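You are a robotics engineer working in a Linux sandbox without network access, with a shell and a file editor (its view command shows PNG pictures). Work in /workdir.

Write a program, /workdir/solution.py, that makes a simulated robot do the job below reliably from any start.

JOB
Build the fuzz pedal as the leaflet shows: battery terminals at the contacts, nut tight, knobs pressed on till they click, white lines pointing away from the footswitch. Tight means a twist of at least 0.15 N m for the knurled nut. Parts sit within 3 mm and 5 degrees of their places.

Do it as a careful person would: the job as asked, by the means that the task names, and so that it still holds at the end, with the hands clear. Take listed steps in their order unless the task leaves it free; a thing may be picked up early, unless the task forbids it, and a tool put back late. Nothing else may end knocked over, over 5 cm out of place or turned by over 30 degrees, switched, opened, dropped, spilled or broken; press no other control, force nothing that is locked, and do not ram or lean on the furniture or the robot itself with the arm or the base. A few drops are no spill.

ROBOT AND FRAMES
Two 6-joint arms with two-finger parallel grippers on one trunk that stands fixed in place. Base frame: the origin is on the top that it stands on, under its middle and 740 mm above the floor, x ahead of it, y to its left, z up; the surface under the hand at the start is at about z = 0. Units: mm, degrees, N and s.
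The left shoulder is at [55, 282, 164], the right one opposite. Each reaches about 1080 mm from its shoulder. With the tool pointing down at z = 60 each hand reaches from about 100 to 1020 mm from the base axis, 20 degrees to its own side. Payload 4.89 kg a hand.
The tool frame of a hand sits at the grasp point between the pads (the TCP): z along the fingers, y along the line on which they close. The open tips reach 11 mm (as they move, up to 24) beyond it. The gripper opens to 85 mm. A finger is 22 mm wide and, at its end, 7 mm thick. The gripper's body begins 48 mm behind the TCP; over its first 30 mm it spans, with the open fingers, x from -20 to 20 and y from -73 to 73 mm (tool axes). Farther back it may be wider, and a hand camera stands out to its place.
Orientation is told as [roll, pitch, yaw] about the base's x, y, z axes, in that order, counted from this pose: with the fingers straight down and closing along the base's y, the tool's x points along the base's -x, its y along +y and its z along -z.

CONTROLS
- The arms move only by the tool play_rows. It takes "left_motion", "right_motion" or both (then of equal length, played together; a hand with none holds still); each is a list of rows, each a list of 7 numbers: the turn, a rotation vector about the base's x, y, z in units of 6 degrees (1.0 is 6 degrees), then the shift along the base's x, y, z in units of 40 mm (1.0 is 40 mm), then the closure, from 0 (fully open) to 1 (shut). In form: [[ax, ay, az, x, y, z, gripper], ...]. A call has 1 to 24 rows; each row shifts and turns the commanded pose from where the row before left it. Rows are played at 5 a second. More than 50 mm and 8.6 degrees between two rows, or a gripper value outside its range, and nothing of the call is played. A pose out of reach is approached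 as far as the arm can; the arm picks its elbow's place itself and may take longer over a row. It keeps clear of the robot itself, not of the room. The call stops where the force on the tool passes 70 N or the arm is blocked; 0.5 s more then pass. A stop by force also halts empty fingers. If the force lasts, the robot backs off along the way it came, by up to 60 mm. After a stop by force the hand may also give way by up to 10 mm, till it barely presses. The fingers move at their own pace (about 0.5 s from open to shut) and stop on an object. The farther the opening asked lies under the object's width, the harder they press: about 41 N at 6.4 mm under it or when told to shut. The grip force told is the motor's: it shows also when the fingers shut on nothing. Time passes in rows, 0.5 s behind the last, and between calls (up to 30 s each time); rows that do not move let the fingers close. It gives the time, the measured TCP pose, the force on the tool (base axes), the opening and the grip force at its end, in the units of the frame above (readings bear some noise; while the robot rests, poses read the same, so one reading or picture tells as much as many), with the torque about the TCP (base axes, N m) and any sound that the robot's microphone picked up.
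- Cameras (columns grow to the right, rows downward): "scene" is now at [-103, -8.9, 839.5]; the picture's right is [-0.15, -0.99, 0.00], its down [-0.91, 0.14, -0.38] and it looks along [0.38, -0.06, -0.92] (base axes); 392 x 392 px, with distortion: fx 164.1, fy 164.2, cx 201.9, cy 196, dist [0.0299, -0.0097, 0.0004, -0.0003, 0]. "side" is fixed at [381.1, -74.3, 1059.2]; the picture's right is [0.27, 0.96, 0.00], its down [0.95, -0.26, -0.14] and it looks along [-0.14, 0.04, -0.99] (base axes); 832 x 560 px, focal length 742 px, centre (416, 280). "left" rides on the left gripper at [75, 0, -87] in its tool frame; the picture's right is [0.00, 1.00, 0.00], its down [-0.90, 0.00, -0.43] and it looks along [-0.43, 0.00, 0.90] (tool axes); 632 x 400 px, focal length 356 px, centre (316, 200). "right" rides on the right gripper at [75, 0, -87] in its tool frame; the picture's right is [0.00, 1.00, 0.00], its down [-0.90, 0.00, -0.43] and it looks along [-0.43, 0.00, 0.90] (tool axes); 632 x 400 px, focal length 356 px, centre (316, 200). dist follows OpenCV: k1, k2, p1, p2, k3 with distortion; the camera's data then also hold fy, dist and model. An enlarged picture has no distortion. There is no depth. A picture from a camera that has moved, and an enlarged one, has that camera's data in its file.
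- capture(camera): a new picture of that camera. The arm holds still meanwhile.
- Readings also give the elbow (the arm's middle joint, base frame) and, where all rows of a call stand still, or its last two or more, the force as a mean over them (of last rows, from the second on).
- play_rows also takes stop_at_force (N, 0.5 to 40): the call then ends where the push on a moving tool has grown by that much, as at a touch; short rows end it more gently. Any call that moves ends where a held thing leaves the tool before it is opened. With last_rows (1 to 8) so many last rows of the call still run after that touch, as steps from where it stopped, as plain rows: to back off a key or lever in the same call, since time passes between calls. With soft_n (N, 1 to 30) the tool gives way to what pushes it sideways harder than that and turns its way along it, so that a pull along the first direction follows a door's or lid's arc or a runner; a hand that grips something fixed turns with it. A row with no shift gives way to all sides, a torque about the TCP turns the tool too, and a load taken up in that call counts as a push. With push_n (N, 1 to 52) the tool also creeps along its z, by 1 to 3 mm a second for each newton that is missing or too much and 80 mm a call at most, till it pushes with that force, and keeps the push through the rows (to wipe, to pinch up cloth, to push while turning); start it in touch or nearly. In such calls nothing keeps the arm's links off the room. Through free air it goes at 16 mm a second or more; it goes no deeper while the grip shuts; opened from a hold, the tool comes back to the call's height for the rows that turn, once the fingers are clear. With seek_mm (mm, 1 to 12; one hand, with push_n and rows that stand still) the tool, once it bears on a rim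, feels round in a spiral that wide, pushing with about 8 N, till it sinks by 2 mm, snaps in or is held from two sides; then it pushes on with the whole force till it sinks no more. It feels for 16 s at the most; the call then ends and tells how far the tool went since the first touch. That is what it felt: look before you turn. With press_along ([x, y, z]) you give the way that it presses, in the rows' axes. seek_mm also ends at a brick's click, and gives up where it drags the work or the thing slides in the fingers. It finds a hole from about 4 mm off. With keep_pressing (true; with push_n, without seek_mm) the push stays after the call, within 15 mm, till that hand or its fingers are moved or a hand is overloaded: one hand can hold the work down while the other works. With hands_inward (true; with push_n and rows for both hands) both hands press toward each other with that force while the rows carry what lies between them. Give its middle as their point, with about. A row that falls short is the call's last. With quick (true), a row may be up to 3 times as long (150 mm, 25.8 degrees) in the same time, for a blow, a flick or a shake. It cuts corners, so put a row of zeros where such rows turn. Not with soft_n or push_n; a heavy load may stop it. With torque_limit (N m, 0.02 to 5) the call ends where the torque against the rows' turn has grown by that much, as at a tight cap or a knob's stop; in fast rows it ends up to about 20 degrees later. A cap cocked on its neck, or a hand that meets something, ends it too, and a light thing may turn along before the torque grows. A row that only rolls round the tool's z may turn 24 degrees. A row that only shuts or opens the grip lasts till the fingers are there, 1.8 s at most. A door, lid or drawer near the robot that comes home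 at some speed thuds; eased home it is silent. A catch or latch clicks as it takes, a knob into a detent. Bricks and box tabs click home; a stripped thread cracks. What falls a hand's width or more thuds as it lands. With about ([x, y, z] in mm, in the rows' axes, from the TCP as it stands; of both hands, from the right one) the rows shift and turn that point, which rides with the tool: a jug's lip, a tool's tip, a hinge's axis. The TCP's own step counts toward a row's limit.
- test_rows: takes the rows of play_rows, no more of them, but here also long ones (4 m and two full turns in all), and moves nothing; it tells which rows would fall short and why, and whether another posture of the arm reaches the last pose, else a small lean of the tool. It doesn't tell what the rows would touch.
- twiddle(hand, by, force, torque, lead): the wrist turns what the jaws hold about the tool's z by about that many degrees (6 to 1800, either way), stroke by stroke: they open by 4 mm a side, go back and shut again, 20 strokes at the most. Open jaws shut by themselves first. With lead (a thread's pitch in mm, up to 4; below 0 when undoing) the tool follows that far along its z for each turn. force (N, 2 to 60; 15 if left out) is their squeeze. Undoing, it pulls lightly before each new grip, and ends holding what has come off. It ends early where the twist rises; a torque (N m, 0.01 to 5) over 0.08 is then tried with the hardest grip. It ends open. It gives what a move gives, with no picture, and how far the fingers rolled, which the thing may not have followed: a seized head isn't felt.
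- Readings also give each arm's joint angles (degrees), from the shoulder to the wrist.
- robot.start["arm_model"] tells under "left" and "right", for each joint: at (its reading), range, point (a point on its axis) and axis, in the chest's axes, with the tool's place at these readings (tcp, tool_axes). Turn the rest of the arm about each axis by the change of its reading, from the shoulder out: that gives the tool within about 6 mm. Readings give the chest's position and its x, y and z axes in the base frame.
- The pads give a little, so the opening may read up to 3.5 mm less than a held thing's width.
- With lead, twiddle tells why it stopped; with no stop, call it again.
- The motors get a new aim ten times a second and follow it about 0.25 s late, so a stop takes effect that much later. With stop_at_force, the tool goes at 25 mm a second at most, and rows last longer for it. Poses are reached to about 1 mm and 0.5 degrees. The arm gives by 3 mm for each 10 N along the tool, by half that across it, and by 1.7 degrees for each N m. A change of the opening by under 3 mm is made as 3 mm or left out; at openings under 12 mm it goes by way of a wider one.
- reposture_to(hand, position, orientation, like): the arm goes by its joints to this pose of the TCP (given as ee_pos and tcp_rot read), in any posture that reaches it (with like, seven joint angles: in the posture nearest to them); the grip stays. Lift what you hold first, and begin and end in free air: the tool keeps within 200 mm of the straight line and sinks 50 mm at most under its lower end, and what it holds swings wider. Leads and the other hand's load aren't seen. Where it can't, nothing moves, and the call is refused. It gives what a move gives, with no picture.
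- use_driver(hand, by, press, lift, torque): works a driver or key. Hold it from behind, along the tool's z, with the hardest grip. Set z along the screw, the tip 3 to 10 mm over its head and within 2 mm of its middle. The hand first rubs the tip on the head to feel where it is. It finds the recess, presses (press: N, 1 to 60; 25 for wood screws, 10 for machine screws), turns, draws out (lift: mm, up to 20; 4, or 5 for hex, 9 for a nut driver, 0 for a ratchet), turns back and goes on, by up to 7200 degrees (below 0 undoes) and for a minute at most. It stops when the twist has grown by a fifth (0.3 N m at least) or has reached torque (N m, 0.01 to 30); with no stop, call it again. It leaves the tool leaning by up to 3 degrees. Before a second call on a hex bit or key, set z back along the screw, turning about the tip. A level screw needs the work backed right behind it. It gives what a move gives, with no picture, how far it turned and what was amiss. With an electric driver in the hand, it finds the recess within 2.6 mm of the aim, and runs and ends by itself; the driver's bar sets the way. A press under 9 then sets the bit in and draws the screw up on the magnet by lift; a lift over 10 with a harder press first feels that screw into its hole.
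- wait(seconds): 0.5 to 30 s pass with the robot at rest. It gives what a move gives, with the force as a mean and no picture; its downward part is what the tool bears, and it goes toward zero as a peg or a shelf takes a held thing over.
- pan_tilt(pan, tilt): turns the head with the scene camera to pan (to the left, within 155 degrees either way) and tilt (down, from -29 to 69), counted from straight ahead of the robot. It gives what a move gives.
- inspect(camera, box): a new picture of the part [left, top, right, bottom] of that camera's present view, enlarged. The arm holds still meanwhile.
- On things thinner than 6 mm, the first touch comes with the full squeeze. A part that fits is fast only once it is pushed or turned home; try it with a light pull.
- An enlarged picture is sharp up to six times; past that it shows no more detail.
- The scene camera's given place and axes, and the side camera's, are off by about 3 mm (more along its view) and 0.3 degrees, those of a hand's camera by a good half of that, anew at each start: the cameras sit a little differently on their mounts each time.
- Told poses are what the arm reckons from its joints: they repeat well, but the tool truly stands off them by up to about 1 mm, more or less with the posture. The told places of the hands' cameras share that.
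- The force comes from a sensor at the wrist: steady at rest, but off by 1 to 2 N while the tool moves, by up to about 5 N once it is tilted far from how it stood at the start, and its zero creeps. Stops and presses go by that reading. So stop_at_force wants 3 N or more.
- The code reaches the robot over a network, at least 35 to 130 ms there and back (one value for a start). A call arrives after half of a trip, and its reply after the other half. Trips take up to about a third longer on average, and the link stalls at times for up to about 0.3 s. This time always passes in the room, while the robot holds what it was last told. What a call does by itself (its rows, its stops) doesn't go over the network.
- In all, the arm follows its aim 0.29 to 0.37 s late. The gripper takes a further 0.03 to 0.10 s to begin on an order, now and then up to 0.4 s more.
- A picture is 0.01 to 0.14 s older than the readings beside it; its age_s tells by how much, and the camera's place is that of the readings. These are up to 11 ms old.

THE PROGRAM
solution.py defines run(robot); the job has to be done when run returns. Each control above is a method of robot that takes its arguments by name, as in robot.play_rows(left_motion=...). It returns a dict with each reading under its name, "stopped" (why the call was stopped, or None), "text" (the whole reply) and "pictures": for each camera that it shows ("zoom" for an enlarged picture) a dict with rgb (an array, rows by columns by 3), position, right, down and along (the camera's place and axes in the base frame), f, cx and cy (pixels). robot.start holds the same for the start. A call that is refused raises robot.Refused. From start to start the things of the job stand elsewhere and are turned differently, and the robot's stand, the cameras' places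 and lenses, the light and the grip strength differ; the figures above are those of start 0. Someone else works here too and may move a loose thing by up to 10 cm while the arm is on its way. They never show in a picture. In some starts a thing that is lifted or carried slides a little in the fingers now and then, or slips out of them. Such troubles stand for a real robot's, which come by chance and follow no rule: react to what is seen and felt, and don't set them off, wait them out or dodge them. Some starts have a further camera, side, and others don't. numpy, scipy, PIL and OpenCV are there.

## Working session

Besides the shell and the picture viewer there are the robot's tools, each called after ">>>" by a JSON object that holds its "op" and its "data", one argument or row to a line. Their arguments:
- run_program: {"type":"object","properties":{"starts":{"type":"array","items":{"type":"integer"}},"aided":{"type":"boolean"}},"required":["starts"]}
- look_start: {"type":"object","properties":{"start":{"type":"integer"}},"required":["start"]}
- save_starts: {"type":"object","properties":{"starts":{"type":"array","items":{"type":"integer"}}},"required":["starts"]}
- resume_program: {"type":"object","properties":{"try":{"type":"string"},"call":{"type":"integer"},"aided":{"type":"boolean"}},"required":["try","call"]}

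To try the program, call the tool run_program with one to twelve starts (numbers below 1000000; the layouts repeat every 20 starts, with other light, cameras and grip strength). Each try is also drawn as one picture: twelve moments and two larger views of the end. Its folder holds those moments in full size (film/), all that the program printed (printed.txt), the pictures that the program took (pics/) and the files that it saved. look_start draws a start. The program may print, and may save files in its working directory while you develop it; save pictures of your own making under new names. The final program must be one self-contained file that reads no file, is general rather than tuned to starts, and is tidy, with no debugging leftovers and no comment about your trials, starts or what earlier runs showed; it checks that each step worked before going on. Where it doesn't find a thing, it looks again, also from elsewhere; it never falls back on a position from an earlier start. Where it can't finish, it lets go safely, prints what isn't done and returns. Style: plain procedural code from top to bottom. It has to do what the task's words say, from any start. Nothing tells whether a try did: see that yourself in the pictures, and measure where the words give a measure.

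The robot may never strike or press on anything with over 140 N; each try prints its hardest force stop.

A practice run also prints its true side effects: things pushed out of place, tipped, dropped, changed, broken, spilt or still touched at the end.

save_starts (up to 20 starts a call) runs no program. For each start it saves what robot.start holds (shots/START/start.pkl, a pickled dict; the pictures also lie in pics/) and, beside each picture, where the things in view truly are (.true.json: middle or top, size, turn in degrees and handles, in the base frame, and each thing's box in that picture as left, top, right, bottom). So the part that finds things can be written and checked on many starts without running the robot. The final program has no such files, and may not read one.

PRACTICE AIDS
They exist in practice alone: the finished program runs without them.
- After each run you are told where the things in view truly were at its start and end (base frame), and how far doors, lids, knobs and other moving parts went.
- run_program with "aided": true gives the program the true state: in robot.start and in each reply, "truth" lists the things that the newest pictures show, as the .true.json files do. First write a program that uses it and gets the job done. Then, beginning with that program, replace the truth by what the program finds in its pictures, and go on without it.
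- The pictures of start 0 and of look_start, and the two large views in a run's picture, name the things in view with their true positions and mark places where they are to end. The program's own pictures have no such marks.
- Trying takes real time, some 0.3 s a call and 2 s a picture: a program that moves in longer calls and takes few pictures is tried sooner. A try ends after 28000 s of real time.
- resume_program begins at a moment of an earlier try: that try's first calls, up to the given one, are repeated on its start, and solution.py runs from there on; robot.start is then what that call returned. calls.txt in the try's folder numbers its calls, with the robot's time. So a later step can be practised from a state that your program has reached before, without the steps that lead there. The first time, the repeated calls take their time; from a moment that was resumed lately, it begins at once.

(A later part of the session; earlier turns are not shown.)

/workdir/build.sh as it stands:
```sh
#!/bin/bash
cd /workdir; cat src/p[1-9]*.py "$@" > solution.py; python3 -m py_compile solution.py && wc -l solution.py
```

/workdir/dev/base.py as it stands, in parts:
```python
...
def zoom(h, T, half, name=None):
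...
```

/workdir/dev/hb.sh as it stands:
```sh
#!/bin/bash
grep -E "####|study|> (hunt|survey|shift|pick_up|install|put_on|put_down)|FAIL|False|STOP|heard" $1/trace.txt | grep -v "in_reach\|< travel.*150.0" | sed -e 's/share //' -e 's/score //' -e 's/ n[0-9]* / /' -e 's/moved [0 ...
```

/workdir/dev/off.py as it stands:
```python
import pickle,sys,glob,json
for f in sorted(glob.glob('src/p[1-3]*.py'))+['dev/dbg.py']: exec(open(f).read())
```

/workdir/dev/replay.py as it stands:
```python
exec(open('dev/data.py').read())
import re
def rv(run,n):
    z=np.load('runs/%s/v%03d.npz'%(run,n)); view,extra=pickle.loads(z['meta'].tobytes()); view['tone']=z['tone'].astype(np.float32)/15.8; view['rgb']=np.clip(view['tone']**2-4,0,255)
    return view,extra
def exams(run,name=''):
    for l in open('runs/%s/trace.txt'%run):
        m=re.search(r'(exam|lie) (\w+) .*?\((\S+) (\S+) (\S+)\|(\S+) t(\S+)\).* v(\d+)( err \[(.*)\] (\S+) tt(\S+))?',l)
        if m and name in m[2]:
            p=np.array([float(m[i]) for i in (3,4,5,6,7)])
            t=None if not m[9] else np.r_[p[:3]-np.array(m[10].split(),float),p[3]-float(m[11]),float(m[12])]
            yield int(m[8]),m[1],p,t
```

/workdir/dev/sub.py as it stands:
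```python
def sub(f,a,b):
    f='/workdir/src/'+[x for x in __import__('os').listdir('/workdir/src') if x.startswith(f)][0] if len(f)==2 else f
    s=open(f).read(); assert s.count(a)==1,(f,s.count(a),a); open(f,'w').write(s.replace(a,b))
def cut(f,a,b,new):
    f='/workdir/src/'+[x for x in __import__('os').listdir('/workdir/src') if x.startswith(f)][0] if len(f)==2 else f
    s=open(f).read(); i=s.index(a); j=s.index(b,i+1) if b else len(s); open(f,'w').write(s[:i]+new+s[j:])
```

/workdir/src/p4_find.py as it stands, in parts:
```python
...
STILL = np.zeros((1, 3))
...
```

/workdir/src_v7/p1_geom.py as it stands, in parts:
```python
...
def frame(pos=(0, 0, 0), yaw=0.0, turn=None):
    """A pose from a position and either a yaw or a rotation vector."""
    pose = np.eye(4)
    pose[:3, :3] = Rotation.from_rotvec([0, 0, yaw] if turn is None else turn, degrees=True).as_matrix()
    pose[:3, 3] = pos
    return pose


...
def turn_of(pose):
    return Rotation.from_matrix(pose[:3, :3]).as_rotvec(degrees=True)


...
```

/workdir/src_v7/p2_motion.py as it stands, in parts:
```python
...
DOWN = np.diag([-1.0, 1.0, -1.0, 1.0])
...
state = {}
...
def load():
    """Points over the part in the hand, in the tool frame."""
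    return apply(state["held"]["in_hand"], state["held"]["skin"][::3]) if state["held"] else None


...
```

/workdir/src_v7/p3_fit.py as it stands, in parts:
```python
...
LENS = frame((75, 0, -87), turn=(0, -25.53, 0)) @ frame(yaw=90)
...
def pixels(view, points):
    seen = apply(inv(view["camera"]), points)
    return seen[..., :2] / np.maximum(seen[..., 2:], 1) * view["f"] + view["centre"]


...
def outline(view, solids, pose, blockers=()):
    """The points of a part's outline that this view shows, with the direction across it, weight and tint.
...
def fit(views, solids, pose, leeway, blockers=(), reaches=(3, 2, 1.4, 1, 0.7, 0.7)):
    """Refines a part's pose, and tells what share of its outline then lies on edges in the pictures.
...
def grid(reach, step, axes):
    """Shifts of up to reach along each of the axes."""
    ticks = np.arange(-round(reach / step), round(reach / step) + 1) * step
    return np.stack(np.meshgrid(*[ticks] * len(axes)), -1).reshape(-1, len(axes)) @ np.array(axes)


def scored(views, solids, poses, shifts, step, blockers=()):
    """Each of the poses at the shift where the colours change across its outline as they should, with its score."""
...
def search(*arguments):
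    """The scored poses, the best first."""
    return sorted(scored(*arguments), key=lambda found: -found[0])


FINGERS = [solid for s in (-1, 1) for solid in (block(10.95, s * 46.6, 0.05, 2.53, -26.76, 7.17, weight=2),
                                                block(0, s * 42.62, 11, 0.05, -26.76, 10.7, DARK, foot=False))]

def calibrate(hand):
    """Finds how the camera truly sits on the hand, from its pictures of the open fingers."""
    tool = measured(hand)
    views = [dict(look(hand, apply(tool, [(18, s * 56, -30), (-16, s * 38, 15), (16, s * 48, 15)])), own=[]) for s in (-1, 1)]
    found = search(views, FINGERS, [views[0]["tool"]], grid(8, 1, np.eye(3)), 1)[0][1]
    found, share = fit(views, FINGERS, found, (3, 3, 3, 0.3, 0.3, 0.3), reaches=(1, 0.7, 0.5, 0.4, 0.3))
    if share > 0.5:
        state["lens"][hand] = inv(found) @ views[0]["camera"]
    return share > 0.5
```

```bash
cd /workdir
grep -v whole runs/047_start101/trace.txt | cut -c1-170 | sed -n 1,42p
```

```text
3 . r 1 (606.6 -281.2 345.1|0.0 t0.0) F [-0.2, -0.4, 0.0] Tz -0.04 w 85.2 0.0  
10 > survey left t=10
14  lie shell 0.67 (418.8 -62.3 -0.0|-28.7 t0.0) v002 err [ 3.8 12.7  0.5] 0.3 tt0
15  lie board 0.54 (334.5 167.6 -8.8|-132.9 t0.8) v003 err [ 7.7  4.7 -9.2] 0.1 tt0
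16  lie battery 0.20 (421.3 26.9 -0.0|-14.4 t0.0) v004 err [ 260.6 -117.8   -0.3] 53.6 tt0
17  lie battery 0.17 (301.6 444.0 -0.0|179.5 t0.0) v005 err [140.6 296.8  -0.3] -112.5 tt0
18  lie nut 0.93 (420.3 46.4 -0.0|-0.0 t0.0) v006 err [ 3.3  9.4 -0.5] 118.0 tt0
19  lie knob 0.42 (302.3 74.1 0.0|83.2 t0.0) v007 err [ 68.3 244.1   0.3] -80.8 tt0
23  lie chassis 0.53 (219.0 -51.0 -0.0|-146.3 t0.0) v009 err [ 2. 11. -0.] -0.3 tt0
24  lie battery 0.72 (163.0 150.2 -0.0|-66.1 t0.0) v010 err [ 3.1  4.7 -0.3] 1.9 tt0
25  lie knob 0.40 (292.9 72.8 0.0|81.7 t0.0) v011 err [ 58.9 242.8   0.3] -82.3 tt0
26  lie knob 0.23 (277.9 479.4 -0.0|-106.0 t0.0) v012 err [ 43.9 649.4   0.2] 90.0 tt0
27  lie knob 0.92 (235.6 -154.6 -0.0|162.8 t0.0) v013 err [ 1.6 15.4  0.2] -1.2 tt0
28  lie knob 0.40 (302.8 72.8 0.0|-82.7 t0.0) v014 err [ 68.8 242.8   0.3] 113.3 tt0
29  lie knob 0.26 (285.0 479.2 -0.0|98.2 t0.0) v015 err [ 51.  649.2   0.2] -65.8 tt0
30  lie knob 0.27 (274.5 295.3 -0.0|-89.1 t0.0) v016 err [ 40.5 465.3   0.2] 106.9 tt0
34  lie knob 0.90 (419.5 -213.1 -0.0|59.0 t0.0) v018 err [2.5 9.9 0.2] 1.0 tt0
35  lie knob 0.25 (269.7 295.6 0.0|133.5 t0.0) v019 err [ 35.7 465.6   0.3] -30.5 tt0
39  lie knob 0.87 (196.3 -305.8 -0.0|-154.1 t0.0) v021 err [0.3 9.2 0.2] -0.1 tt0
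45 > install battery (0.0 19.0 5.6|0.0 t0.0) t=27
45  > level_lens left (230.5 -68.3 32.7|-56.3 t0.0) t=27
48   exam chassis share 0.36 score 0.32 (222.6 -58.8 -0.0|-146.2 t0.0) n782  moved 8.6 0.1 FAIL v024 err [ 5.6  3.2 -0. ] -0.2 tt0
48  < level_lens = False
48  > survey left t=30
52   lie shell 0.80 (418.1 -76.1 -0.0|-30.1 t0.0) v026 err [ 3.1 -1.1  0.5] -1.1 tt0
53   lie battery 0.18 (414.6 50.9 0.0|-144.4 t0.0) v027 err [254.3 -96.1  -0.2] -76.4 tt0
54   lie nut 0.91 (419.6 33.1 -0.0|-0.0 t0.0) v028 err [ 2.6 -3.9 -0.5] 118.0 tt0
55   lie knob 0.07 (437.1 -102.7 -0.0|-16.0 t0.0) v029 err [ 20.1 120.3   0.2] -74.0 tt0
56   lie knob 0.88 (421.2 -219.4 -0.0|59.1 t0.0) v030 err [4.2 3.6 0.2] 1.1 tt0
57   lie knob 0.08 (435.2 -105.6 -0.0|144.0 t0.0) v031 err [ 18.2 117.4   0.2] 86.0 tt0
61   lie chassis 0.53 (220.9 -66.0 -0.0|-145.3 t0.0) v033 err [ 3.9 -4.  -0. ] 0.7 tt0
62   lie knob 0.89 (200.6 -309.7 -0.0|-154.6 t0.0) v034 err [4.6 5.3 0.2] -0.6 tt0
66   lie battery 0.50 (159.2 138.7 -0.0|-66.9 t0.0) v036 err [-0.6 -6.8 -0.3] 1.1 tt0
67   lie knob 0.84 (232.0 -165.8 -0.0|163.9 t0.0) v037 err [-2.   4.2  0.2] -0.1 tt0
71   lie board 0.66 (331.4 162.4 -8.9|-133.0 t1.7) v039 err [ 4.1 -0.3 -9.3] -0.0 tt0
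77  > level_lens left (232.8 -83.1 32.7|-55.3 t0.0) t=46
80   exam chassis share 0.27 score 0.39 (224.2 -65.5 -0.0|-145.5 t0.0) n788  moved 3.3 0.1 FAIL v042 err [ 7.2 -3.5 -0. ] 0.5 tt0
80  < level_lens = False
80  > survey left t=49
84   lie shell 0.71 (417.8 -76.5 -0.0|-30.2 t0.0) v044 err [ 2.8 -1.5  0.5] -1.2 tt0
85   lie battery 0.15 (431.1 19.5 -0.0|23.2 t0.0) v045 err [ 269.6 -125.4   -0.3] 91.2 tt0
86   lie nut 0.92 (419.3 32.4 -0.0|-0.0 t0.0) v046 err [ 2.3 -4.6 -0.5] 118.0 tt0
```

```bash
cd /workdir && dev/hb.sh runs/047_start117 | cut -c1-150 | head -48
```

```text
10 > survey left t=11
40 > install battery (0.0 19.0 5.6|0.0 t0.0) t=29
43 exam chassis 0.33 0.31 (145.9 -109.3 -0.0|-4.1 t0.0) FAIL v019 err [ 3.9 0.7 -0. ] -0.1 tt0
43 < level_lens = False
43 > survey left t=34
73 > pick_up left battery (0.0 1.8 27.1|-90.0 t0.0) 26.5 46.5 t=56
77 < pick_up = False
77 > pick_up left battery (0.0 1.8 27.1|-90.0 t0.0) 26.5 46.5 t=60
88 > put_on left (0.0 19.0 5.6|0.0 t0.0) t=73
98 . l 12 stop=4 (143.4 -95.9 38.9|-94.3 t0.3) F [-0.1, -0.3, 0.6] Tz 0.05 w 26.3 21.7 STOP row 8 (left hand): the force on the tool ch
111 . l 12 stop=4 (142.9 -95.7 38.8|-94.3 t0.1) F [0.4, -0.6, 0.2] Tz 0.0 w 26.3 21.5 STOP row 8 (left hand): the force on the tool cha
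120 . l 12 stop=4 (143.6 -96.0 38.8|-94.2 t0.4) F [0.9, -1.0, 0.1] Tz 0.04 w 26.3 22.1 STOP row 8 (left hand): the force on the tool ch
129 . l 13 stop=4 (142.4 -95.8 38.8|-94.7 t0.0) F [1.2, -0.9, 0.9] Tz 0.02 w 26.3 22.0 STOP row 9 (left hand): the force on the tool ch
138 . l 13 stop=4 (142.9 -94.7 38.9|-94.1 t0.1) F [0.3, -0.1, 0.9] Tz 0.01 w 26.3 22.0 STOP row 9 (left hand): the force on the tool ch
147 . l 12 stop=4 (141.9 -96.4 40.9|-94.1 t0.2) F [0.4, -0.1, -0.6] Tz 0.0 w 26.3 21.8 STOP row 7 (left hand): the force on the tool ch
150 < put_on = False
150 > put_down left (360.0 -60.0 0.0|-3.9 t0.0) t=142
154 . l 5 stop=4 (356.8 -58.9 27.6|-94.2 t0.2) F [0.0, -0.7, 0.3] Tz 0.0 w 26.3 21.0 STOP row 5 (left hand): the force on the tool chan
156 > pick_up left battery (0.0 1.8 27.1|90.0 t0.0) 26.5 46.5 t=154
161 < pick_up = False
161 > pick_up left battery (0.0 1.8 27.1|90.0 t0.0) 26.5 46.5 t=162
166 < pick_up = False
166 > pick_up left battery (0.0 1.8 27.1|-90.0 t0.0) 26.5 46.5 t=170
177 > put_on left (0.0 19.0 5.6|0.0 t0.0) t=182
187 . l 13 stop=4 (141.7 -96.6 38.9|-94.5 t0.1) F [-0.1, -0.1, 0.7] Tz -0.01 w 26.3 21.7 STOP row 8 (left hand): the force on the tool 
200 . l 13 stop=4 (140.8 -95.8 38.8|-94.0 t0.1) F [0.0, 0.2, 0.2] Tz -0.02 w 26.3 22.2 STOP row 8 (left hand): the force on the tool ch
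209 . l 12 stop=4 (141.3 -96.6 40.7|-94.0 t0.2) F [-0.3, 0.2, 0.0] Tz 0.02 w 26.3 22.1 STOP row 6 (left hand): the force on the tool ch
218 . l 13 stop=4 (140.4 -95.3 39.0|-94.3 t0.2) F [0.2, -0.4, 0.9] Tz -0.01 w 26.3 21.8 STOP row 9 (left hand): the force on the tool c
227 . l 12 stop=4 (140.4 -95.3 39.0|-94.3 t0.3) F [0.7, 0.1, 1.2] Tz 0.0 w 26.3 21.9 STOP row 8 (left hand): the force on the tool chan
236 . l 12 stop=4 (140.3 -97.7 42.1|-93.9 t0.3) F [0.9, 0.1, 0.5] Tz -0.01 w 26.3 21.5 STOP row 6 (left hand): the force on the tool ch
239 < put_on = False
239 > put_down left (360.0 -60.0 0.0|-4.1 t0.0) t=250
243 . l 5 stop=4 (356.4 -58.4 27.2|-94.0 t0.2) F [0.4, -0.3, 0.8] Tz -0.01 w 26.3 21.6 STOP row 5 (left hand): the force on the tool ch
245 > pick_up left battery (0.0 1.8 27.1|90.0 t0.0) 26.5 46.5 t=262
250 < pick_up = False
250 > pick_up left battery (0.0 0.0 31.5|180.0 t0.0) 51 71 t=270
254 exam battery 0.51 0.34 (361.2 -64.4 -0.0|172.1 t0.0) FAIL v078 err [ 5. -13.6 -0.3] 176.1 tt0
254 < pick_up = False
254 > hunt battery [6] t=275
288 study battery [363. -30. 18.] 0.43 (358.3 -50.1 10.4|-2.6 t13.6) v085 v089 cpu 11 err [ 0.3 2.8 10. ] 1.4 tt0
304 study battery [348. 9. 84.] 0.11 (375.7 -3.2 97.4|73.6 t57.2) v090 v094 cpu 18 err [16.5 42.1 93.2] 77.6 tt0
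324 study battery [351. -69. 84.] 0.12 (358.0 -61.5 52.4|-145.9 t88.0) v095 v100 cpu 19 err [ -6.7 -10.7 44.4] -141.9 tt0
340 study battery [135. -54. 6.] 0.15 (137.8 -75.0 23.1|8.0 t121.1) v101 v105 cpu 11 err [-225.7 -24.7 9.8] 12.0 tt0
346 study battery [492. -54. 6.] 0.21 (516.3 -53.9 34.0|58.3 t132.3) v106 v107 cpu 6 err [157.9 -8.3 19.4] 62.3 tt0
352 study battery [ 495. -174. 6.] 0.23 (522.1 -146.1 44.4|-165.3 t155.0) v108 v109 cpu 6 err [161.8 -94.6 27.7] -161.3 tt0
371 study battery [145. -82. 22.] 0.17 (144.3 -96.9 22.4|1.3 t87.7) v110 v115 cpu 16 err [-219.7 -48.6 14.4] 5.3 tt0
390 study battery [ 143. -112. 22.] 0.22 (129.0 -122.6 20.6|4.6 t124.9) v116 v121 cpu 17 err [-219.9 -69.1 6.7] 8.6 tt0
409 study battery [ 141. -142. 22.] 0.24 (146.8 -150.9 21.0|-23.1 t61.3) v122 v127 cpu 16 err [-212.5 -91.6 15.6] -19.1 tt0
```

```bash
cd /workdir && ls runs/047_start101/pics | head -8; sed -n 1,11p runs/047_start101/calls.txt; cat dev/data.py; ls dev; cat > /tmp/t.py <<'E'
exec(open('dev/replay.py').read())
import glob
for run in sorted(glob.glob('runs/047*')):
    v,_=rv(run[5:],1); L=inv(v['tool'])@v['camera']; d=inv(LENS)@L
    print(run, 'shift in tool',(L[:3,3]-LENS[:3,3]).round(2),'turn',turn_of(d).round(2),'f %.1f'%v['f'],v['centre'])
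E
python3 /tmp/t.py
```

```text
000_left.json
000_left.png
000_right.json
000_right.png
000_scene.json
000_scene.png
000_side.json
000_side.png
1 0.9 s play_rows
2 2.1 s play_rows
3 3.0 s play_rows
4 3.1 s test_rows
5 7.8 s play_rows
6 8.6 s play_rows
7 8.7 s test_rows
8 10.5 s play_rows
9 10.6 s inspect
10 10.6 s inspect
11 10.8 s test_rows
exec(open('dev/off.py').read())
import os,time
from PIL import Image
for f in sorted(glob.glob('src/p[4-9]*.py')): exec(open(f).read())
NOM=np.eye(4); NOM[:3,:3]=Rotation.from_matrix(np.c_[[0,1,0],[-0.902,0,-0.431],[-0.431,0,0.902]]).as_matrix(); NOM[:3,3]=75,0,-87
NAMES={'pedal chassis':'chassis','block battery':'battery','circuit board':'board','pedal shell':'shell','knurled nut':'nut','pointer knob':'knob'}
def retone(v):
    v['rgb']=v['rgb'].astype(np.float32); v['size']=np.array([632,400]); v['own']=[(finger_solids(85.2),v['tool'])]; v['tone']=cv2.GaussianBlur(np.sqrt(v['rgb']+4),(0,0),1.0); return v
def views_of(L):
    if L>=10: return [retone(pickle.load(open(f'runs/014_start{L+20}/sv{i}.pkl','rb'))) for i in range(4)]
    out=[]
    for f in sorted(glob.glob(f'runs/007_start{L+20}/pics/*_left.png'))[1:]:
        p=json.load(open(f[:-4]+'.json')); cam=np.eye(4); cam[:3,:3]=Rotation.from_matrix(np.c_[p['right'],p['down'],p['along']]).as_matrix(); cam[:3,3]=p['position']
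        out.append(retone(dict(tool=cam@inv(NOM),camera=cam,width=85.2,f=p['f'],rgb=np.array(Image.open(f).convert('RGB')),centre=np.array([p['cx'],p['cy']])-.5)))
    return out
def truth_of(L):
    out=[]
    for f in glob.glob(f'shots/{L}/pics/*.true.json'):
        for q in json.load(open(f))['things']:
            if isinstance(q,dict) and 'centre' in q and not any(o['name']==q['name'] and norm(np.subtract(o['centre'],q['centre']))<2 for o in out): out.append(q)
    return out
base.py
brief.sh
cal2.py
chk.py
cons.py
data.py
dbg.py
drop.py
e1.py
e2.py
e3.py
e4.py
e5.py
fake.py
fing.py
fing2.py
fing3.py
geo.py
hb.sh
lens.py
m1.py
marks.py
mont.py
n1.py
off.py
ortho.py
plan.py
probe.py
replay.py
restudy.py
resume.py
s1.py
sitstat.py
sub.py
sum.sh
sus.py
t0.py
t1.py
t2.py
t3.py
t4.py
t5.py
t6.py
t6lib.py
topl.py
trace.py
tri.py
vis.py
x1.py
x2.py
x3.py
x4.py
x5.py
x6.py
x7.py
x9.py
xlib.py
runs/047_start101 shift in tool [-5.13  4.89  8.36] turn [ 0.04 -0.01 -0.07] f 355.9 [315.5 199.5]
runs/047_start102 shift in tool [2.33 0.56 0.77] turn [-0.01 -0.08 -0.03] f 355.9 [315.5 199.5]
runs/047_start103 shift in tool [ 0.11 -1.15  0.48] turn [-0.02 -0.02  0.03] f 355.9 [315.5 199.5]
runs/047_start104 shift in tool [-1.85  0.07  2.77] turn [ 0.03 -0.04 -0.03] f 355.9 [315.5 199.5]
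runs/047_start105 shift in tool [-0.82  0.46  3.49] turn [ 0.04 -0.03 -0.02] f 355.9 [315.5 199.5]
runs/047_start106 shift in tool [-1.54 -0.41  1.76] turn [-0.01  0.02 -0.07] f 355.9 [315.5 199.5]
runs/047_start107 shift in tool [-1.44  1.01 -6.57] turn [-0.01 -0.02  0.03] f 355.9 [315.5 199.5]
runs/047_start108 shift in tool [ 2.98 -1.06 -1.08] turn [ 0.05  0.02 -0.06] f 355.9 [315.5 199.5]
runs/047_start115 shift in tool [ 0.36 -0.63 -0.5 ] turn [ 0.04  0.04 -0.04] f 355.9 [315.5 199.5]
runs/047_start116 shift in tool [-0.51 -1.21  1.87] turn [0.03 0.01 0.01] f 355.9 [315.5 199.5]
runs/047_start117 shift in tool [-4.62  4.22  3.93] turn [0.   0.02 0.  ] f 355.9 [315.5 199.5]
runs/047_start119 shift in tool [ 1.57  1.08 -6.84] turn [ 0.03 -0.03 -0.04] f 355.9 [315.5 199.5]
```

```bash
cd /workdir && cat > dev/cal3.py <<'E'
exec(open('dev/replay.py').read())
def calviews(run):
    out=[]
    for f in sorted(glob.glob(f'runs/{run}/pics/*zoom.png'))[:2]:
        p=json.load(open(f[:-4]+'.json')); cam=np.eye(4); cam[:3,:3]=Rotation.from_matrix(np.c_[p['right'],p['down'],p['along']]).as_matrix(); cam[:3,3]=p['position']
        rgb=np.array(Image.open(f).convert('RGB')).astype(np.float32)
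        v,_=rv(run,1); tool=frame((350,190,340))@DOWN
        out.append(dict(tool=tool,camera=tool@LENS,own=[],f=p['f'],rgb=rgb,size=np.array(rgb.shape[1::-1]),centre=np.array([p['cx'],p['cy']])-.5,tone=cv2.GaussianBlur(np.sqrt(rgb+4),(0,0),1.0),told=cam))
    return out
def draw(views,solids,pose):
    ims=[]
    for v in views:
        im=np.clip((v['rgb']/255)**.55*255,0,255).astype(np.uint8).copy()
        for u,w in pixels(v,outline(v,solids,pose)[0]): cv2.circle(im,(int(u*16),int(w*16)),14,(0,255,255),-1,cv2.LINE_AA,4)
        ims.append(im[:,:,::-1])
    return np.hstack(ims)
if __name__=='__main__':
    rows=[]
    for run in sys.argv[1:]:
        views=calviews(run); tool=views[0]['tool']
        print(run,'told',(inv(tool)@views[0]['told'])[:3,3].round(1))
        s,found=search(views,FINGERS,[tool],grid(8,1,np.eye(3)),1)[0]; print(' search %.2f'%s,(inv(found)@views[0]['camera'])[:3,3]-LENS[:3,3])
        found,share=fit(views,FINGERS,found,(3,3,3,.3,.3,.3),reaches=(1,.7,.5,.4,.3)); print(' fit %.2f'%share,((inv(found)@views[0]['camera'])[:3,3]-LENS[:3,3]).round(2))
        rows.append(draw(views,FINGERS,found))
    cv2.imwrite('/tmp/m.png',np.vstack(rows))
E
python3 dev/cal3.py 047_start101 047_start117 047_start103
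```

```text
047_start101 told [ 76.3   0.6 -88.5]
 search 0.71 [-5.  5.  8.]
 fit 0.64 [-5.16  4.9   8.47]
047_start117 told [ 75.5  -0.2 -88.1]
 search 0.67 [-5.  4.  5.]
 fit 0.53 [-4.62  4.24  3.99]
047_start103 told [ 75.   -0.2 -88.3]
 search 0.70 [ 0. -1.  1.]
 fit 0.65 [ 0.11 -1.15  0.49]
```

View /tmp/m.png

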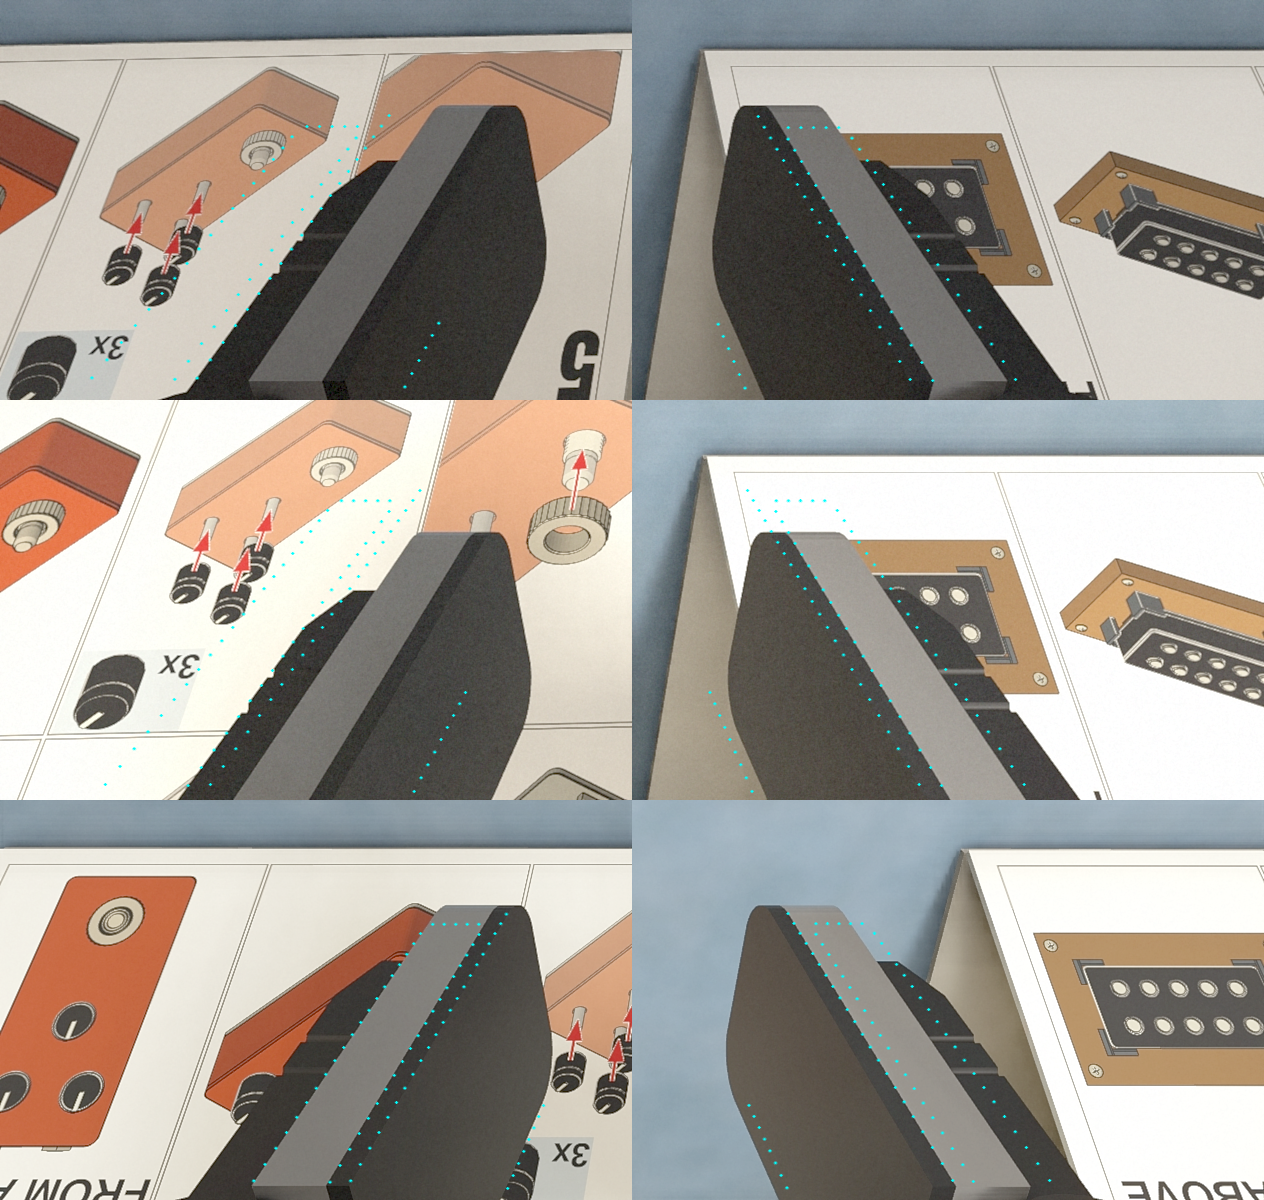

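```bash
cd /workdir
cat > /tmp/t.py <<'E'
__name__='x'
exec(open('dev/cal3.py').read())
seen=set()
for run in sorted(glob.glob('runs/04[1357]_*')+glob.glob('runs/03[15]_*')):
    run=run[5:]; s=run.split('start')[1]
    if s in seen: continue
    seen.add(s)
    views=calviews(run); tool=views[0]['tool']
    sc,found=search(views,FINGERS,[tool],grid(8,1,np.eye(3)),1)[0]; a=(inv(found)@views[0]['camera'])[:3,3]-LENS[:3,3]
    found,share=fit(views,FINGERS,found,(3,3,3,.3,.3,.3),reaches=(1,.7,.5,.4,.3)); print(run,'%.2f'%sc,a.round(),' fit %.2f'%share,((inv(found)@views[0]['camera'])[:3,3]-LENS[:3,3]).round(1),flush=True)
E
python3 /tmp/t.py; diff <(grep -A14 "^FINGERS" src_v2/p3_fit.py) <(grep -A14 "^FINGERS" src/p3_fit.py)
```

```text
031_start49 0.74 [0. 1. 3.]  fit 0.91 [0.1 0.8 2.9]
031_start50 0.72 [1. 0. 2.]  fit 0.90 [ 0.4 -0.5  2.2]
031_start51 0.72 [-1.  0.  4.]  fit 0.92 [-0.3  0.2  3.3]
031_start52 0.71 [-2.  1.  4.]  fit 0.94 [-1.4  0.7  2.9]
031_start53 0.71 [-1. -1.  4.]  fit 0.98 [-1.  -0.9  2.1]
031_start54 0.77 [0. 0. 3.]  fit 0.90 [ 0.2 -0.3  2.5]
031_start55 0.79 [-1.  2.  0.]  fit 0.96 [-0.4  1.5 -2.3]
031_start56 0.74 [-1.  0.  2.]  fit 0.95 [-0.2 -0.3 -0.3]
031_start57 0.68 [-5.  4.  3.]  fit 0.40 [-5.   4.1  2.6]
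031_start58 0.73 [0. 1. 3.]  fit 0.90 [0.5 0.7 2.1]
031_start59 0.73 [-1.  0. -5.]  fit 0.82 [-0.2  0.2 -5.6]
031_start68 0.61 [-1.  3.  4.]  fit 0.97 [-0.9  3.3  3.9]
035_start60 0.76 [-1.  0.  3.]  fit 0.92 [-1.   0.2  3.1]
035_start61 0.77 [-2.  2.  4.]  fit 0.87 [-2.2  1.8  4.6]
035_start62 0.76 [ 1. -1.  2.]  fit 0.86 [ 1.4 -1.4  1.8]
035_start63 0.79 [0. 1. 1.]  fit 0.89 [0.5 1.  0.4]
035_start64 0.73 [-2. -1.  4.]  fit 0.96 [-1.5 -0.9  2.5]
035_start65 0.71 [-3.  0.  6.]  fit 0.88 [-2.6 -0.4  6. ]
035_start66 0.77 [ 1. -1.  0.]  fit 0.66 [ 1.3 -1.  -1.1]
035_start67 0.64 [-2. -2.  4.]  fit 0.96 [-1.1 -1.7  2.6]
041_start69 0.64 [0. 0. 5.]  fit 0.90 [ 0.1 -0.3  4.6]
041_start70 0.71 [ 0. -1.  3.]  fit 0.92 [ 0.3 -1.3  2.6]
041_start71 0.68 [-1. -1.  4.]  fit 0.93 [-0.5 -0.7  3.3]
041_start72 0.65 [-2.  1.  0.]  fit 0.79 [-1.3  0.7 -1.2]
041_start73 0.73 [-3.  0.  5.]  fit 0.98 [-2.4  0.2  2.4]
041_start74 0.69 [-1. -1.  3.]  fit 0.89 [-0.8 -0.7  3. ]
041_start75 0.73 [-1.  1. -1.]  fit 0.95 [-0.5  0.8 -2.4]
041_start76 0.79 [-1.  0.  2.]  fit 0.95 [-0.4  0.1  0.2]
041_start77 0.69 [-1.  1.  6.]  fit 0.84 [-0.9  0.8  5.7]
041_start78 0.68 [ 0. -1.  0.]  fit 0.87 [ 0.9 -1.2 -1.2]
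041_start79 0.78 [-2.  0. -3.]  fit 0.85 [-1.3 -0.1 -3.9]
041_start88 0.68 [-1.  0.  4.]  fit 0.87 [-0.5 -0.3  3.2]
043_start80 0.77 [-1.  1.  2.]  fit 0.99 [-0.8  0.9  0.5]
043_start81 0.78 [0. 1. 3.]  fit 0.86 [0.2 0.7 2.6]
043_start82 0.72 [0. 1. 2.]  fit 0.89 [0.8 1.1 0.9]
043_start83 0.72 [-1.  0.  4.]  fit 0.92 [-0.5  0.2  3.4]
043_start86 0.78 [-1.  2.  1.]  fit 0.96 [-0.9  2.1 -0.2]
045_start41 0.73 [1. 0. 2.]  fit 0.86 [ 1.  -0.5  2. ]
045_start42 0.73 [ 2. -2.  1.]  fit 0.87 [ 2.  -2.5  1.1]
045_start44 0.70 [0. 0. 1.]  fit 0.78 [ 0.1 -0.3 -0.2]
045_start47 0.66 [1. 0. 4.]  fit 0.59 [1.3 0.  4. ]
047_start101 0.71 [-5.  5.  8.]  fit 0.64 [-5.2  4.9  8.5]
047_start102 0.72 [2. 1. 1.]  fit 0.86 [2.3 0.6 0.8]
047_start103 0.70 [ 0. -1.  1.]  fit 0.65 [ 0.1 -1.1  0.5]
047_start104 0.74 [-2.  0.  3.]  fit 0.88 [-1.8  0.1  2.8]
047_start105 0.65 [-1.  0.  4.]  fit 0.90 [-0.8  0.5  3.5]
047_start106 0.80 [-2.  0.  3.]  fit 0.97 [-1.5 -0.4  1. ]
047_start107 0.70 [-2.  1. -6.]  fit 0.81 [-1.4  1.  -6.6]
047_start108 0.63 [ 3. -1.  0.]  fit 0.97 [ 3.  -1.1 -1.1]
047_start115 0.79 [0. 0. 1.]  fit 0.94 [ 0.4 -0.6 -0.5]
047_start116 0.74 [-1. -1.  3.]  fit 0.92 [-0.5 -1.2  1.7]
047_start117 0.67 [-5.  4.  5.]  fit 0.53 [-4.6  4.2  4. ]
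047_start119 0.75 [ 1.  1. -6.]  fit 0.82 [ 1.6  1.1 -6.8]
```

```bash
cd /workdir && cat > /tmp/t.py <<'E'
__name__='x'
exec(open('dev/cal3.py').read())
rows=[]
for run in '047_start101 047_start117 031_start57 047_start103 045_start47 035_start66 047_start107 047_start119 041_start72 045_start44 031_start59 047_start106 041_start77 035_start65'.split():
    views=calviews(run); tool=views[0]['tool']; t=time.time()
    poses=[tool@frame((0,0,z)) for z in range(-10,11,2)]
    R=[]
    for sc,p in scored(views,FINGERS,poses,grid(7,0.5,tool[:3,:2].T),0.7):
        f,share=fit(views,FINGERS,p,(3,3,3,.3,.3,.3),reaches=(1,.7,.5,.4,.3,.3)); R.append((share,sc,search(views,FINGERS,[f],STILL,0.3)[0][0],(inv(f)@views[0]['camera'])[:3,3]-LENS[:3,3],f))
    R.sort(key=lambda r:-r[0])
    print(run,' | '.join('%.2f %.2f %.2f %s'%(*r[:3],r[3].round(1)) for r in R[:3]),'%.1fs'%(time.time()-t),flush=True)
    if len(rows)<4: rows.append(draw(views,FINGERS,R[0][4]))
cv2.imwrite('/tmp/m.png',np.vstack(rows))
E
python3 /tmp/t.py
```

```text
047_start101 0.94 0.68 0.50 [ 1.6  0.3 -5.2] | 0.90 0.67 0.56 [ 1.7  0.3 -3.8] | 0.89 0.72 0.59 [ 1.7  0.4 -1. ] 0.4s
047_start117 0.96 0.64 0.45 [ 1.3  0.2 -0.2] | 0.96 0.65 0.45 [ 1.3  0.2 -0.1] | 0.90 0.77 0.57 [1.3 0.2 5.1] 0.4s
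031_start57 0.95 0.62 0.44 [ 2.  -0.7 -0.8] | 0.93 0.66 0.53 [ 2.  -0.7  0.6] | 0.87 0.73 0.54 [ 2.  -0.6  2.2] 0.4s
047_start103 0.97 0.66 0.46 [ 1.  -0.5 -4.1] | 0.95 0.70 0.48 [ 1.2 -0.5 -3.7] | 0.92 0.79 0.53 [ 1.1 -0.4  1.4] 0.4s
045_start47 0.96 0.63 0.41 [ 0.2 -0.8 -0.2] | 0.96 0.65 0.42 [ 0.2 -0.8 -0.2] | 0.88 0.73 0.50 [ 0.2 -0.8  2.7] 0.4s
035_start66 0.97 0.78 0.47 [ 1.9 -1.4 -1.9] | 0.96 0.79 0.47 [ 1.9 -1.4 -1.8] | 0.90 0.78 0.49 [ 1.9 -1.5  1. ] 0.4s
047_start107 0.97 0.70 0.47 [-1.5  1.1 -1.7] | 0.96 0.69 0.46 [-1.5  1.  -1.8] | 0.91 0.78 0.58 [-1.5  1.   5.2] 0.4s
047_start119 0.97 0.70 0.57 [ 1.6  1.1 -2.3] | 0.97 0.72 0.57 [ 1.6  1.1 -2.2] | 0.91 0.77 0.62 [1.6 1.1 1.2] 0.4s
041_start72 0.98 0.61 0.42 [-1.3  0.7  2.9] | 0.92 0.67 0.50 [-1.3  0.6  4.4] | 0.89 0.71 0.53 [-1.3  0.7  7.3] 0.4s
045_start44 0.98 0.66 0.53 [ 1.   0.6 -2.2] | 0.97 0.72 0.53 [ 1.   0.6 -2.1] | 0.92 0.73 0.54 [1.  0.5 1.1] 0.4s
031_start59 0.98 0.67 0.49 [-0.2  0.2 -0.8] | 0.95 0.70 0.57 [-0.2  0.2  0.4] | 0.92 0.74 0.55 [-0.2  0.2  4.5] 0.4s
047_start106 0.97 0.79 0.56 [-1.6 -0.4  0.9] | 0.94 0.81 0.54 [-1.6 -0.3  2.3] | 0.92 0.81 0.54 [-1.5 -0.4  4.8] 0.4s
041_start77 0.92 0.59 0.49 [-0.9  0.6  2.1] | 0.92 0.63 0.49 [-0.9  0.7  2.2] | 0.85 0.72 0.59 [-0.9  0.8  4.9] 0.5s
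035_start65 0.95 0.65 0.44 [-2.6 -0.5  1.7] | 0.95 0.63 0.44 [-2.6 -0.5  1.6] | 0.88 0.73 0.54 [-2.6 -0.4  5.3] 0.5s
```

View /tmp/m.png

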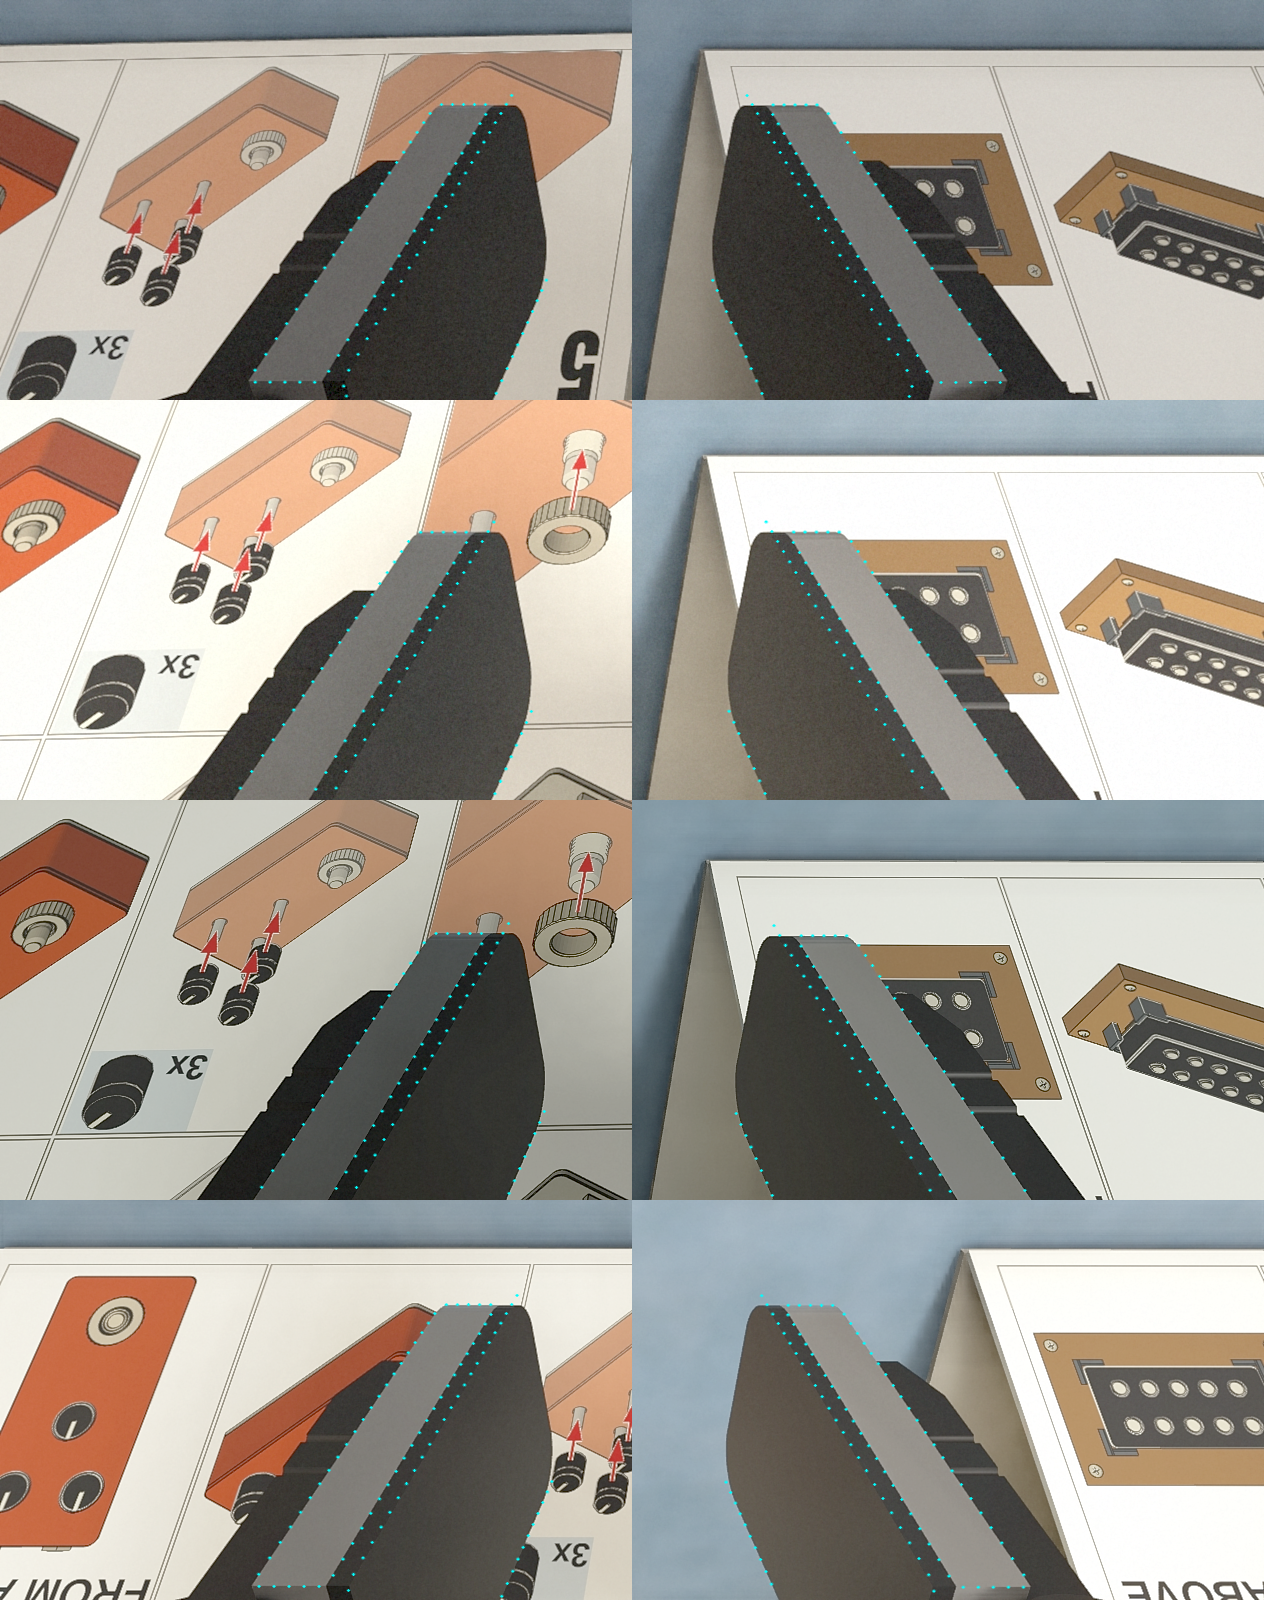

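```bash
cd /workdir && python3 - <<'E'
exec(open('dev/sub.py').read())
sub('p3','''    found = search(views, FINGERS, [views[0]["tool"]], grid(8, 1, np.eye(3)), 1)[0][1]
    found, share = fit(views, FINGERS, found, (3, 3, 3, 0.3, 0.3, 0.3), reaches=(1, 0.7, 0.5, 0.4, 0.3))
    if share > 0.5:
        state["lens"][hand] = inv(found) @ views[0]["camera"]
    return share > 0.5
''','''    found, share = fingers_in(views)
    if share > 0.8:
        state["lens"][hand] = inv(found) @ views[0]["camera"]
    return share > 0.8
''')
sub('p3','''def calibrate(hand):''','''def fingers_in(views):
    """The tool's pose as these views of the open fingers show it, and the share of their outline that agrees."""
    tool = views[0]["tool"]
    starts = scored(views, FINGERS, [tool @ frame((0, 0, z)) for z in range(-12, 13)], grid(7, 0.5, tool[:3, :2].T), 0.7)
    return max((fit(views, FINGERS, pose, (3, 3, 3, 0.3, 0.3, 0.3), reaches=(1, 0.7, 0.5, 0.4, 0.3, 0.3)) for _, pose in starts),
               key=lambda fitted: fitted[1])


def calibrate(hand):''')
E
./build.sh dev/trace.py; cat > /tmp/t.py <<'E'
__name__='x'
exec(open('dev/cal3.py').read())
seen=set(); D=[]
for run in sorted(glob.glob('runs/04[1357]_*')+glob.glob('runs/03[5]_*')):
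    run=run[5:]; s=run.split('start')[1]
    if s in seen: continue
    seen.add(s)
    views=calviews(run); f,share=fingers_in(views); a=(inv(f)@views[0]['camera'])[:3,3]-LENS[:3,3]
    lines=open('runs/%s/trace.txt'%run).read().split('\n'); z=None
    for i,l in enumerate(lines):
        if '> level_lens left' in l and 'exam chassis' in lines[i+1] and 'exam chassis' in lines[i+2] and 'FAIL' not in lines[i+2]:
            n=int(re.search(r' v(\d+)',lines[i+2])[1]); v,_=rv(run,n); L=inv(v['tool'])@v['camera']; z=L[2,3]-LENS[2,3]+float(re.search(r'\((\S+) (\S+) (\S+)\|',lines[i+2])[3]); break
    print(s,'%.2f'%share,a.round(1),'pedal z',None if z is None else round(z,1),end=' ;  ',flush=True)
    if z is not None: D.append(a[2]-z)
print('\n',np.mean(D),np.std(D),np.sort(D).round(1))
E
python3 /tmp/t.py
```

```text
1709 solution.py
52 0.94 [-1.4  0.7  1.8] pedal z -0.6 ;  53 0.99 [-1.  -0.9  2. ] pedal z 2.2 ;  56 0.96 [-0.2 -0.3 -0.4] pedal z -1.1 ;  57 0.95 [ 2.  -0.8 -0.8] pedal z -1.0 ;  60 0.99 [-1.   0.2 -1.2] pedal z -1.6 ;  61 0.94 [-2.3  1.9 -0.2] pedal z -0.1 ;  62 0.94 [ 1.5 -1.4 -2.9] pedal z -2.9 ;  63 0.96 [ 0.5  0.9 -2.8] pedal z -3.5 ;  64 0.96 [-1.5 -0.9  2.5] pedal z 2.2 ;  65 0.95 [-2.6 -0.5  1.7] pedal z None ;  66 0.97 [ 1.9 -1.4 -1.9] pedal z -2.5 ;  67 0.96 [-1.1 -1.7  2.6] pedal z 1.8 ;  69 0.98 [ 0.1 -0.3  1.3] pedal z 1.1 ;  70 0.97 [ 0.3 -1.3 -1.5] pedal z -2.1 ;  71 0.98 [-0.5 -0.7  1.1] pedal z 0.8 ;  72 0.98 [-1.3  0.7  2.9] pedal z 1.6 ;  73 0.98 [-2.4  0.2  2.4] pedal z 2.0 ;  74 0.97 [-0.9 -0.7 -2.1] pedal z -2.3 ;  75 0.99 [-0.5  0.9 -3.4] pedal z -3.8 ;  76 0.97 [-0.4  0.1 -1. ] pedal z -1.0 ;  77 0.92 [-0.9  0.6  2.1] pedal z 1.9 ;  78 0.98 [ 0.9 -1.1  1.7] pedal z 1.2 ;  79 0.97 [-1.3 -0.1 -0.6] pedal z -1.7 ;  88 0.95 [-0.5 -0.2 -0.2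] pedal z -0.4 ;  80 0.99 [-0.8  0.9  0.5] pedal z 0.5 ;  81 0.94 [ 0.2  0.5 -2.4] pedal z -2.8 ;  82 0.96 [ 0.8  1.3 -2.7] pedal z -3.5 ;  83 0.99 [-0.5  0.2 -0.2] pedal z 0.5 ;  86 0.98 [-0.9  2.  -1.6] pedal z -2.2 ;  41 0.93 [ 1.  -0.6 -3.4] pedal z -3.7 ;  42 0.95 [ 2.  -2.6 -2.9] pedal z -3.1 ;  44 0.98 [ 1.   0.6 -2.2] pedal z -3.0 ;  47 0.96 [ 0.2 -0.8 -0.2] pedal z 0.4 ;  50 0.96 [ 0.3 -0.5 -3.1] pedal z -3.1 ;  58 0.98 [ 0.5  0.8 -0.7] pedal z -0.4 ;  59 0.98 [-0.2  0.2 -0.8] pedal z -1.4 ;  101 0.94 [ 1.6  0.3 -5.2] pedal z None ;  102 0.94 [ 2.3  0.6 -4.1] pedal z -3.6 ;  103 0.97 [ 1.  -0.5 -4.1] pedal z -4.1 ;  104 0.95 [-2.   0.1 -1.5] pedal z -1.6 ;  105 0.97 [-0.8  0.5  1. ] pedal z 1.2 ;  106 0.97 [-1.5 -0.4  0.9] pedal z 0.4 ;  107 0.97 [-1.5  1.  -1.7] pedal z -1.7 ;  108 0.98 [ 3. -1. -1.] pedal z -1.1 ;  115 0.94 [ 0.4 -0.6 -0.5] pedal z -0.8 ;  116 0.98 [-0.5 -1.1 -0.4] pedal z -0.6 ;  117 0.96 [ 1.3  0.2 -0.2] pedal z -0.7 ;  119 0.97 [ 1.6  1.1 -2.3] pedal z -2.8 ;  
 0.32424516328879127 0.5007728331162151 [-0.7 -0.6 -0.4 -0.3 -0.2 -0.2 -0.1 -0.  -0.  -0.   0.   0.1  0.1  0.1  0.1  0.1  0.2  0.2  0.2  0.2  0.2  0.2  0.3  0.3  0.3  0.3  0.4  0.4  0.5  0.5  0.5  0.5  0.5
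  0.5  0.6  0.6  0.6  0.6  0.7  0.7  0.7  0.8  0.8  1.   1.3  2.4]
```

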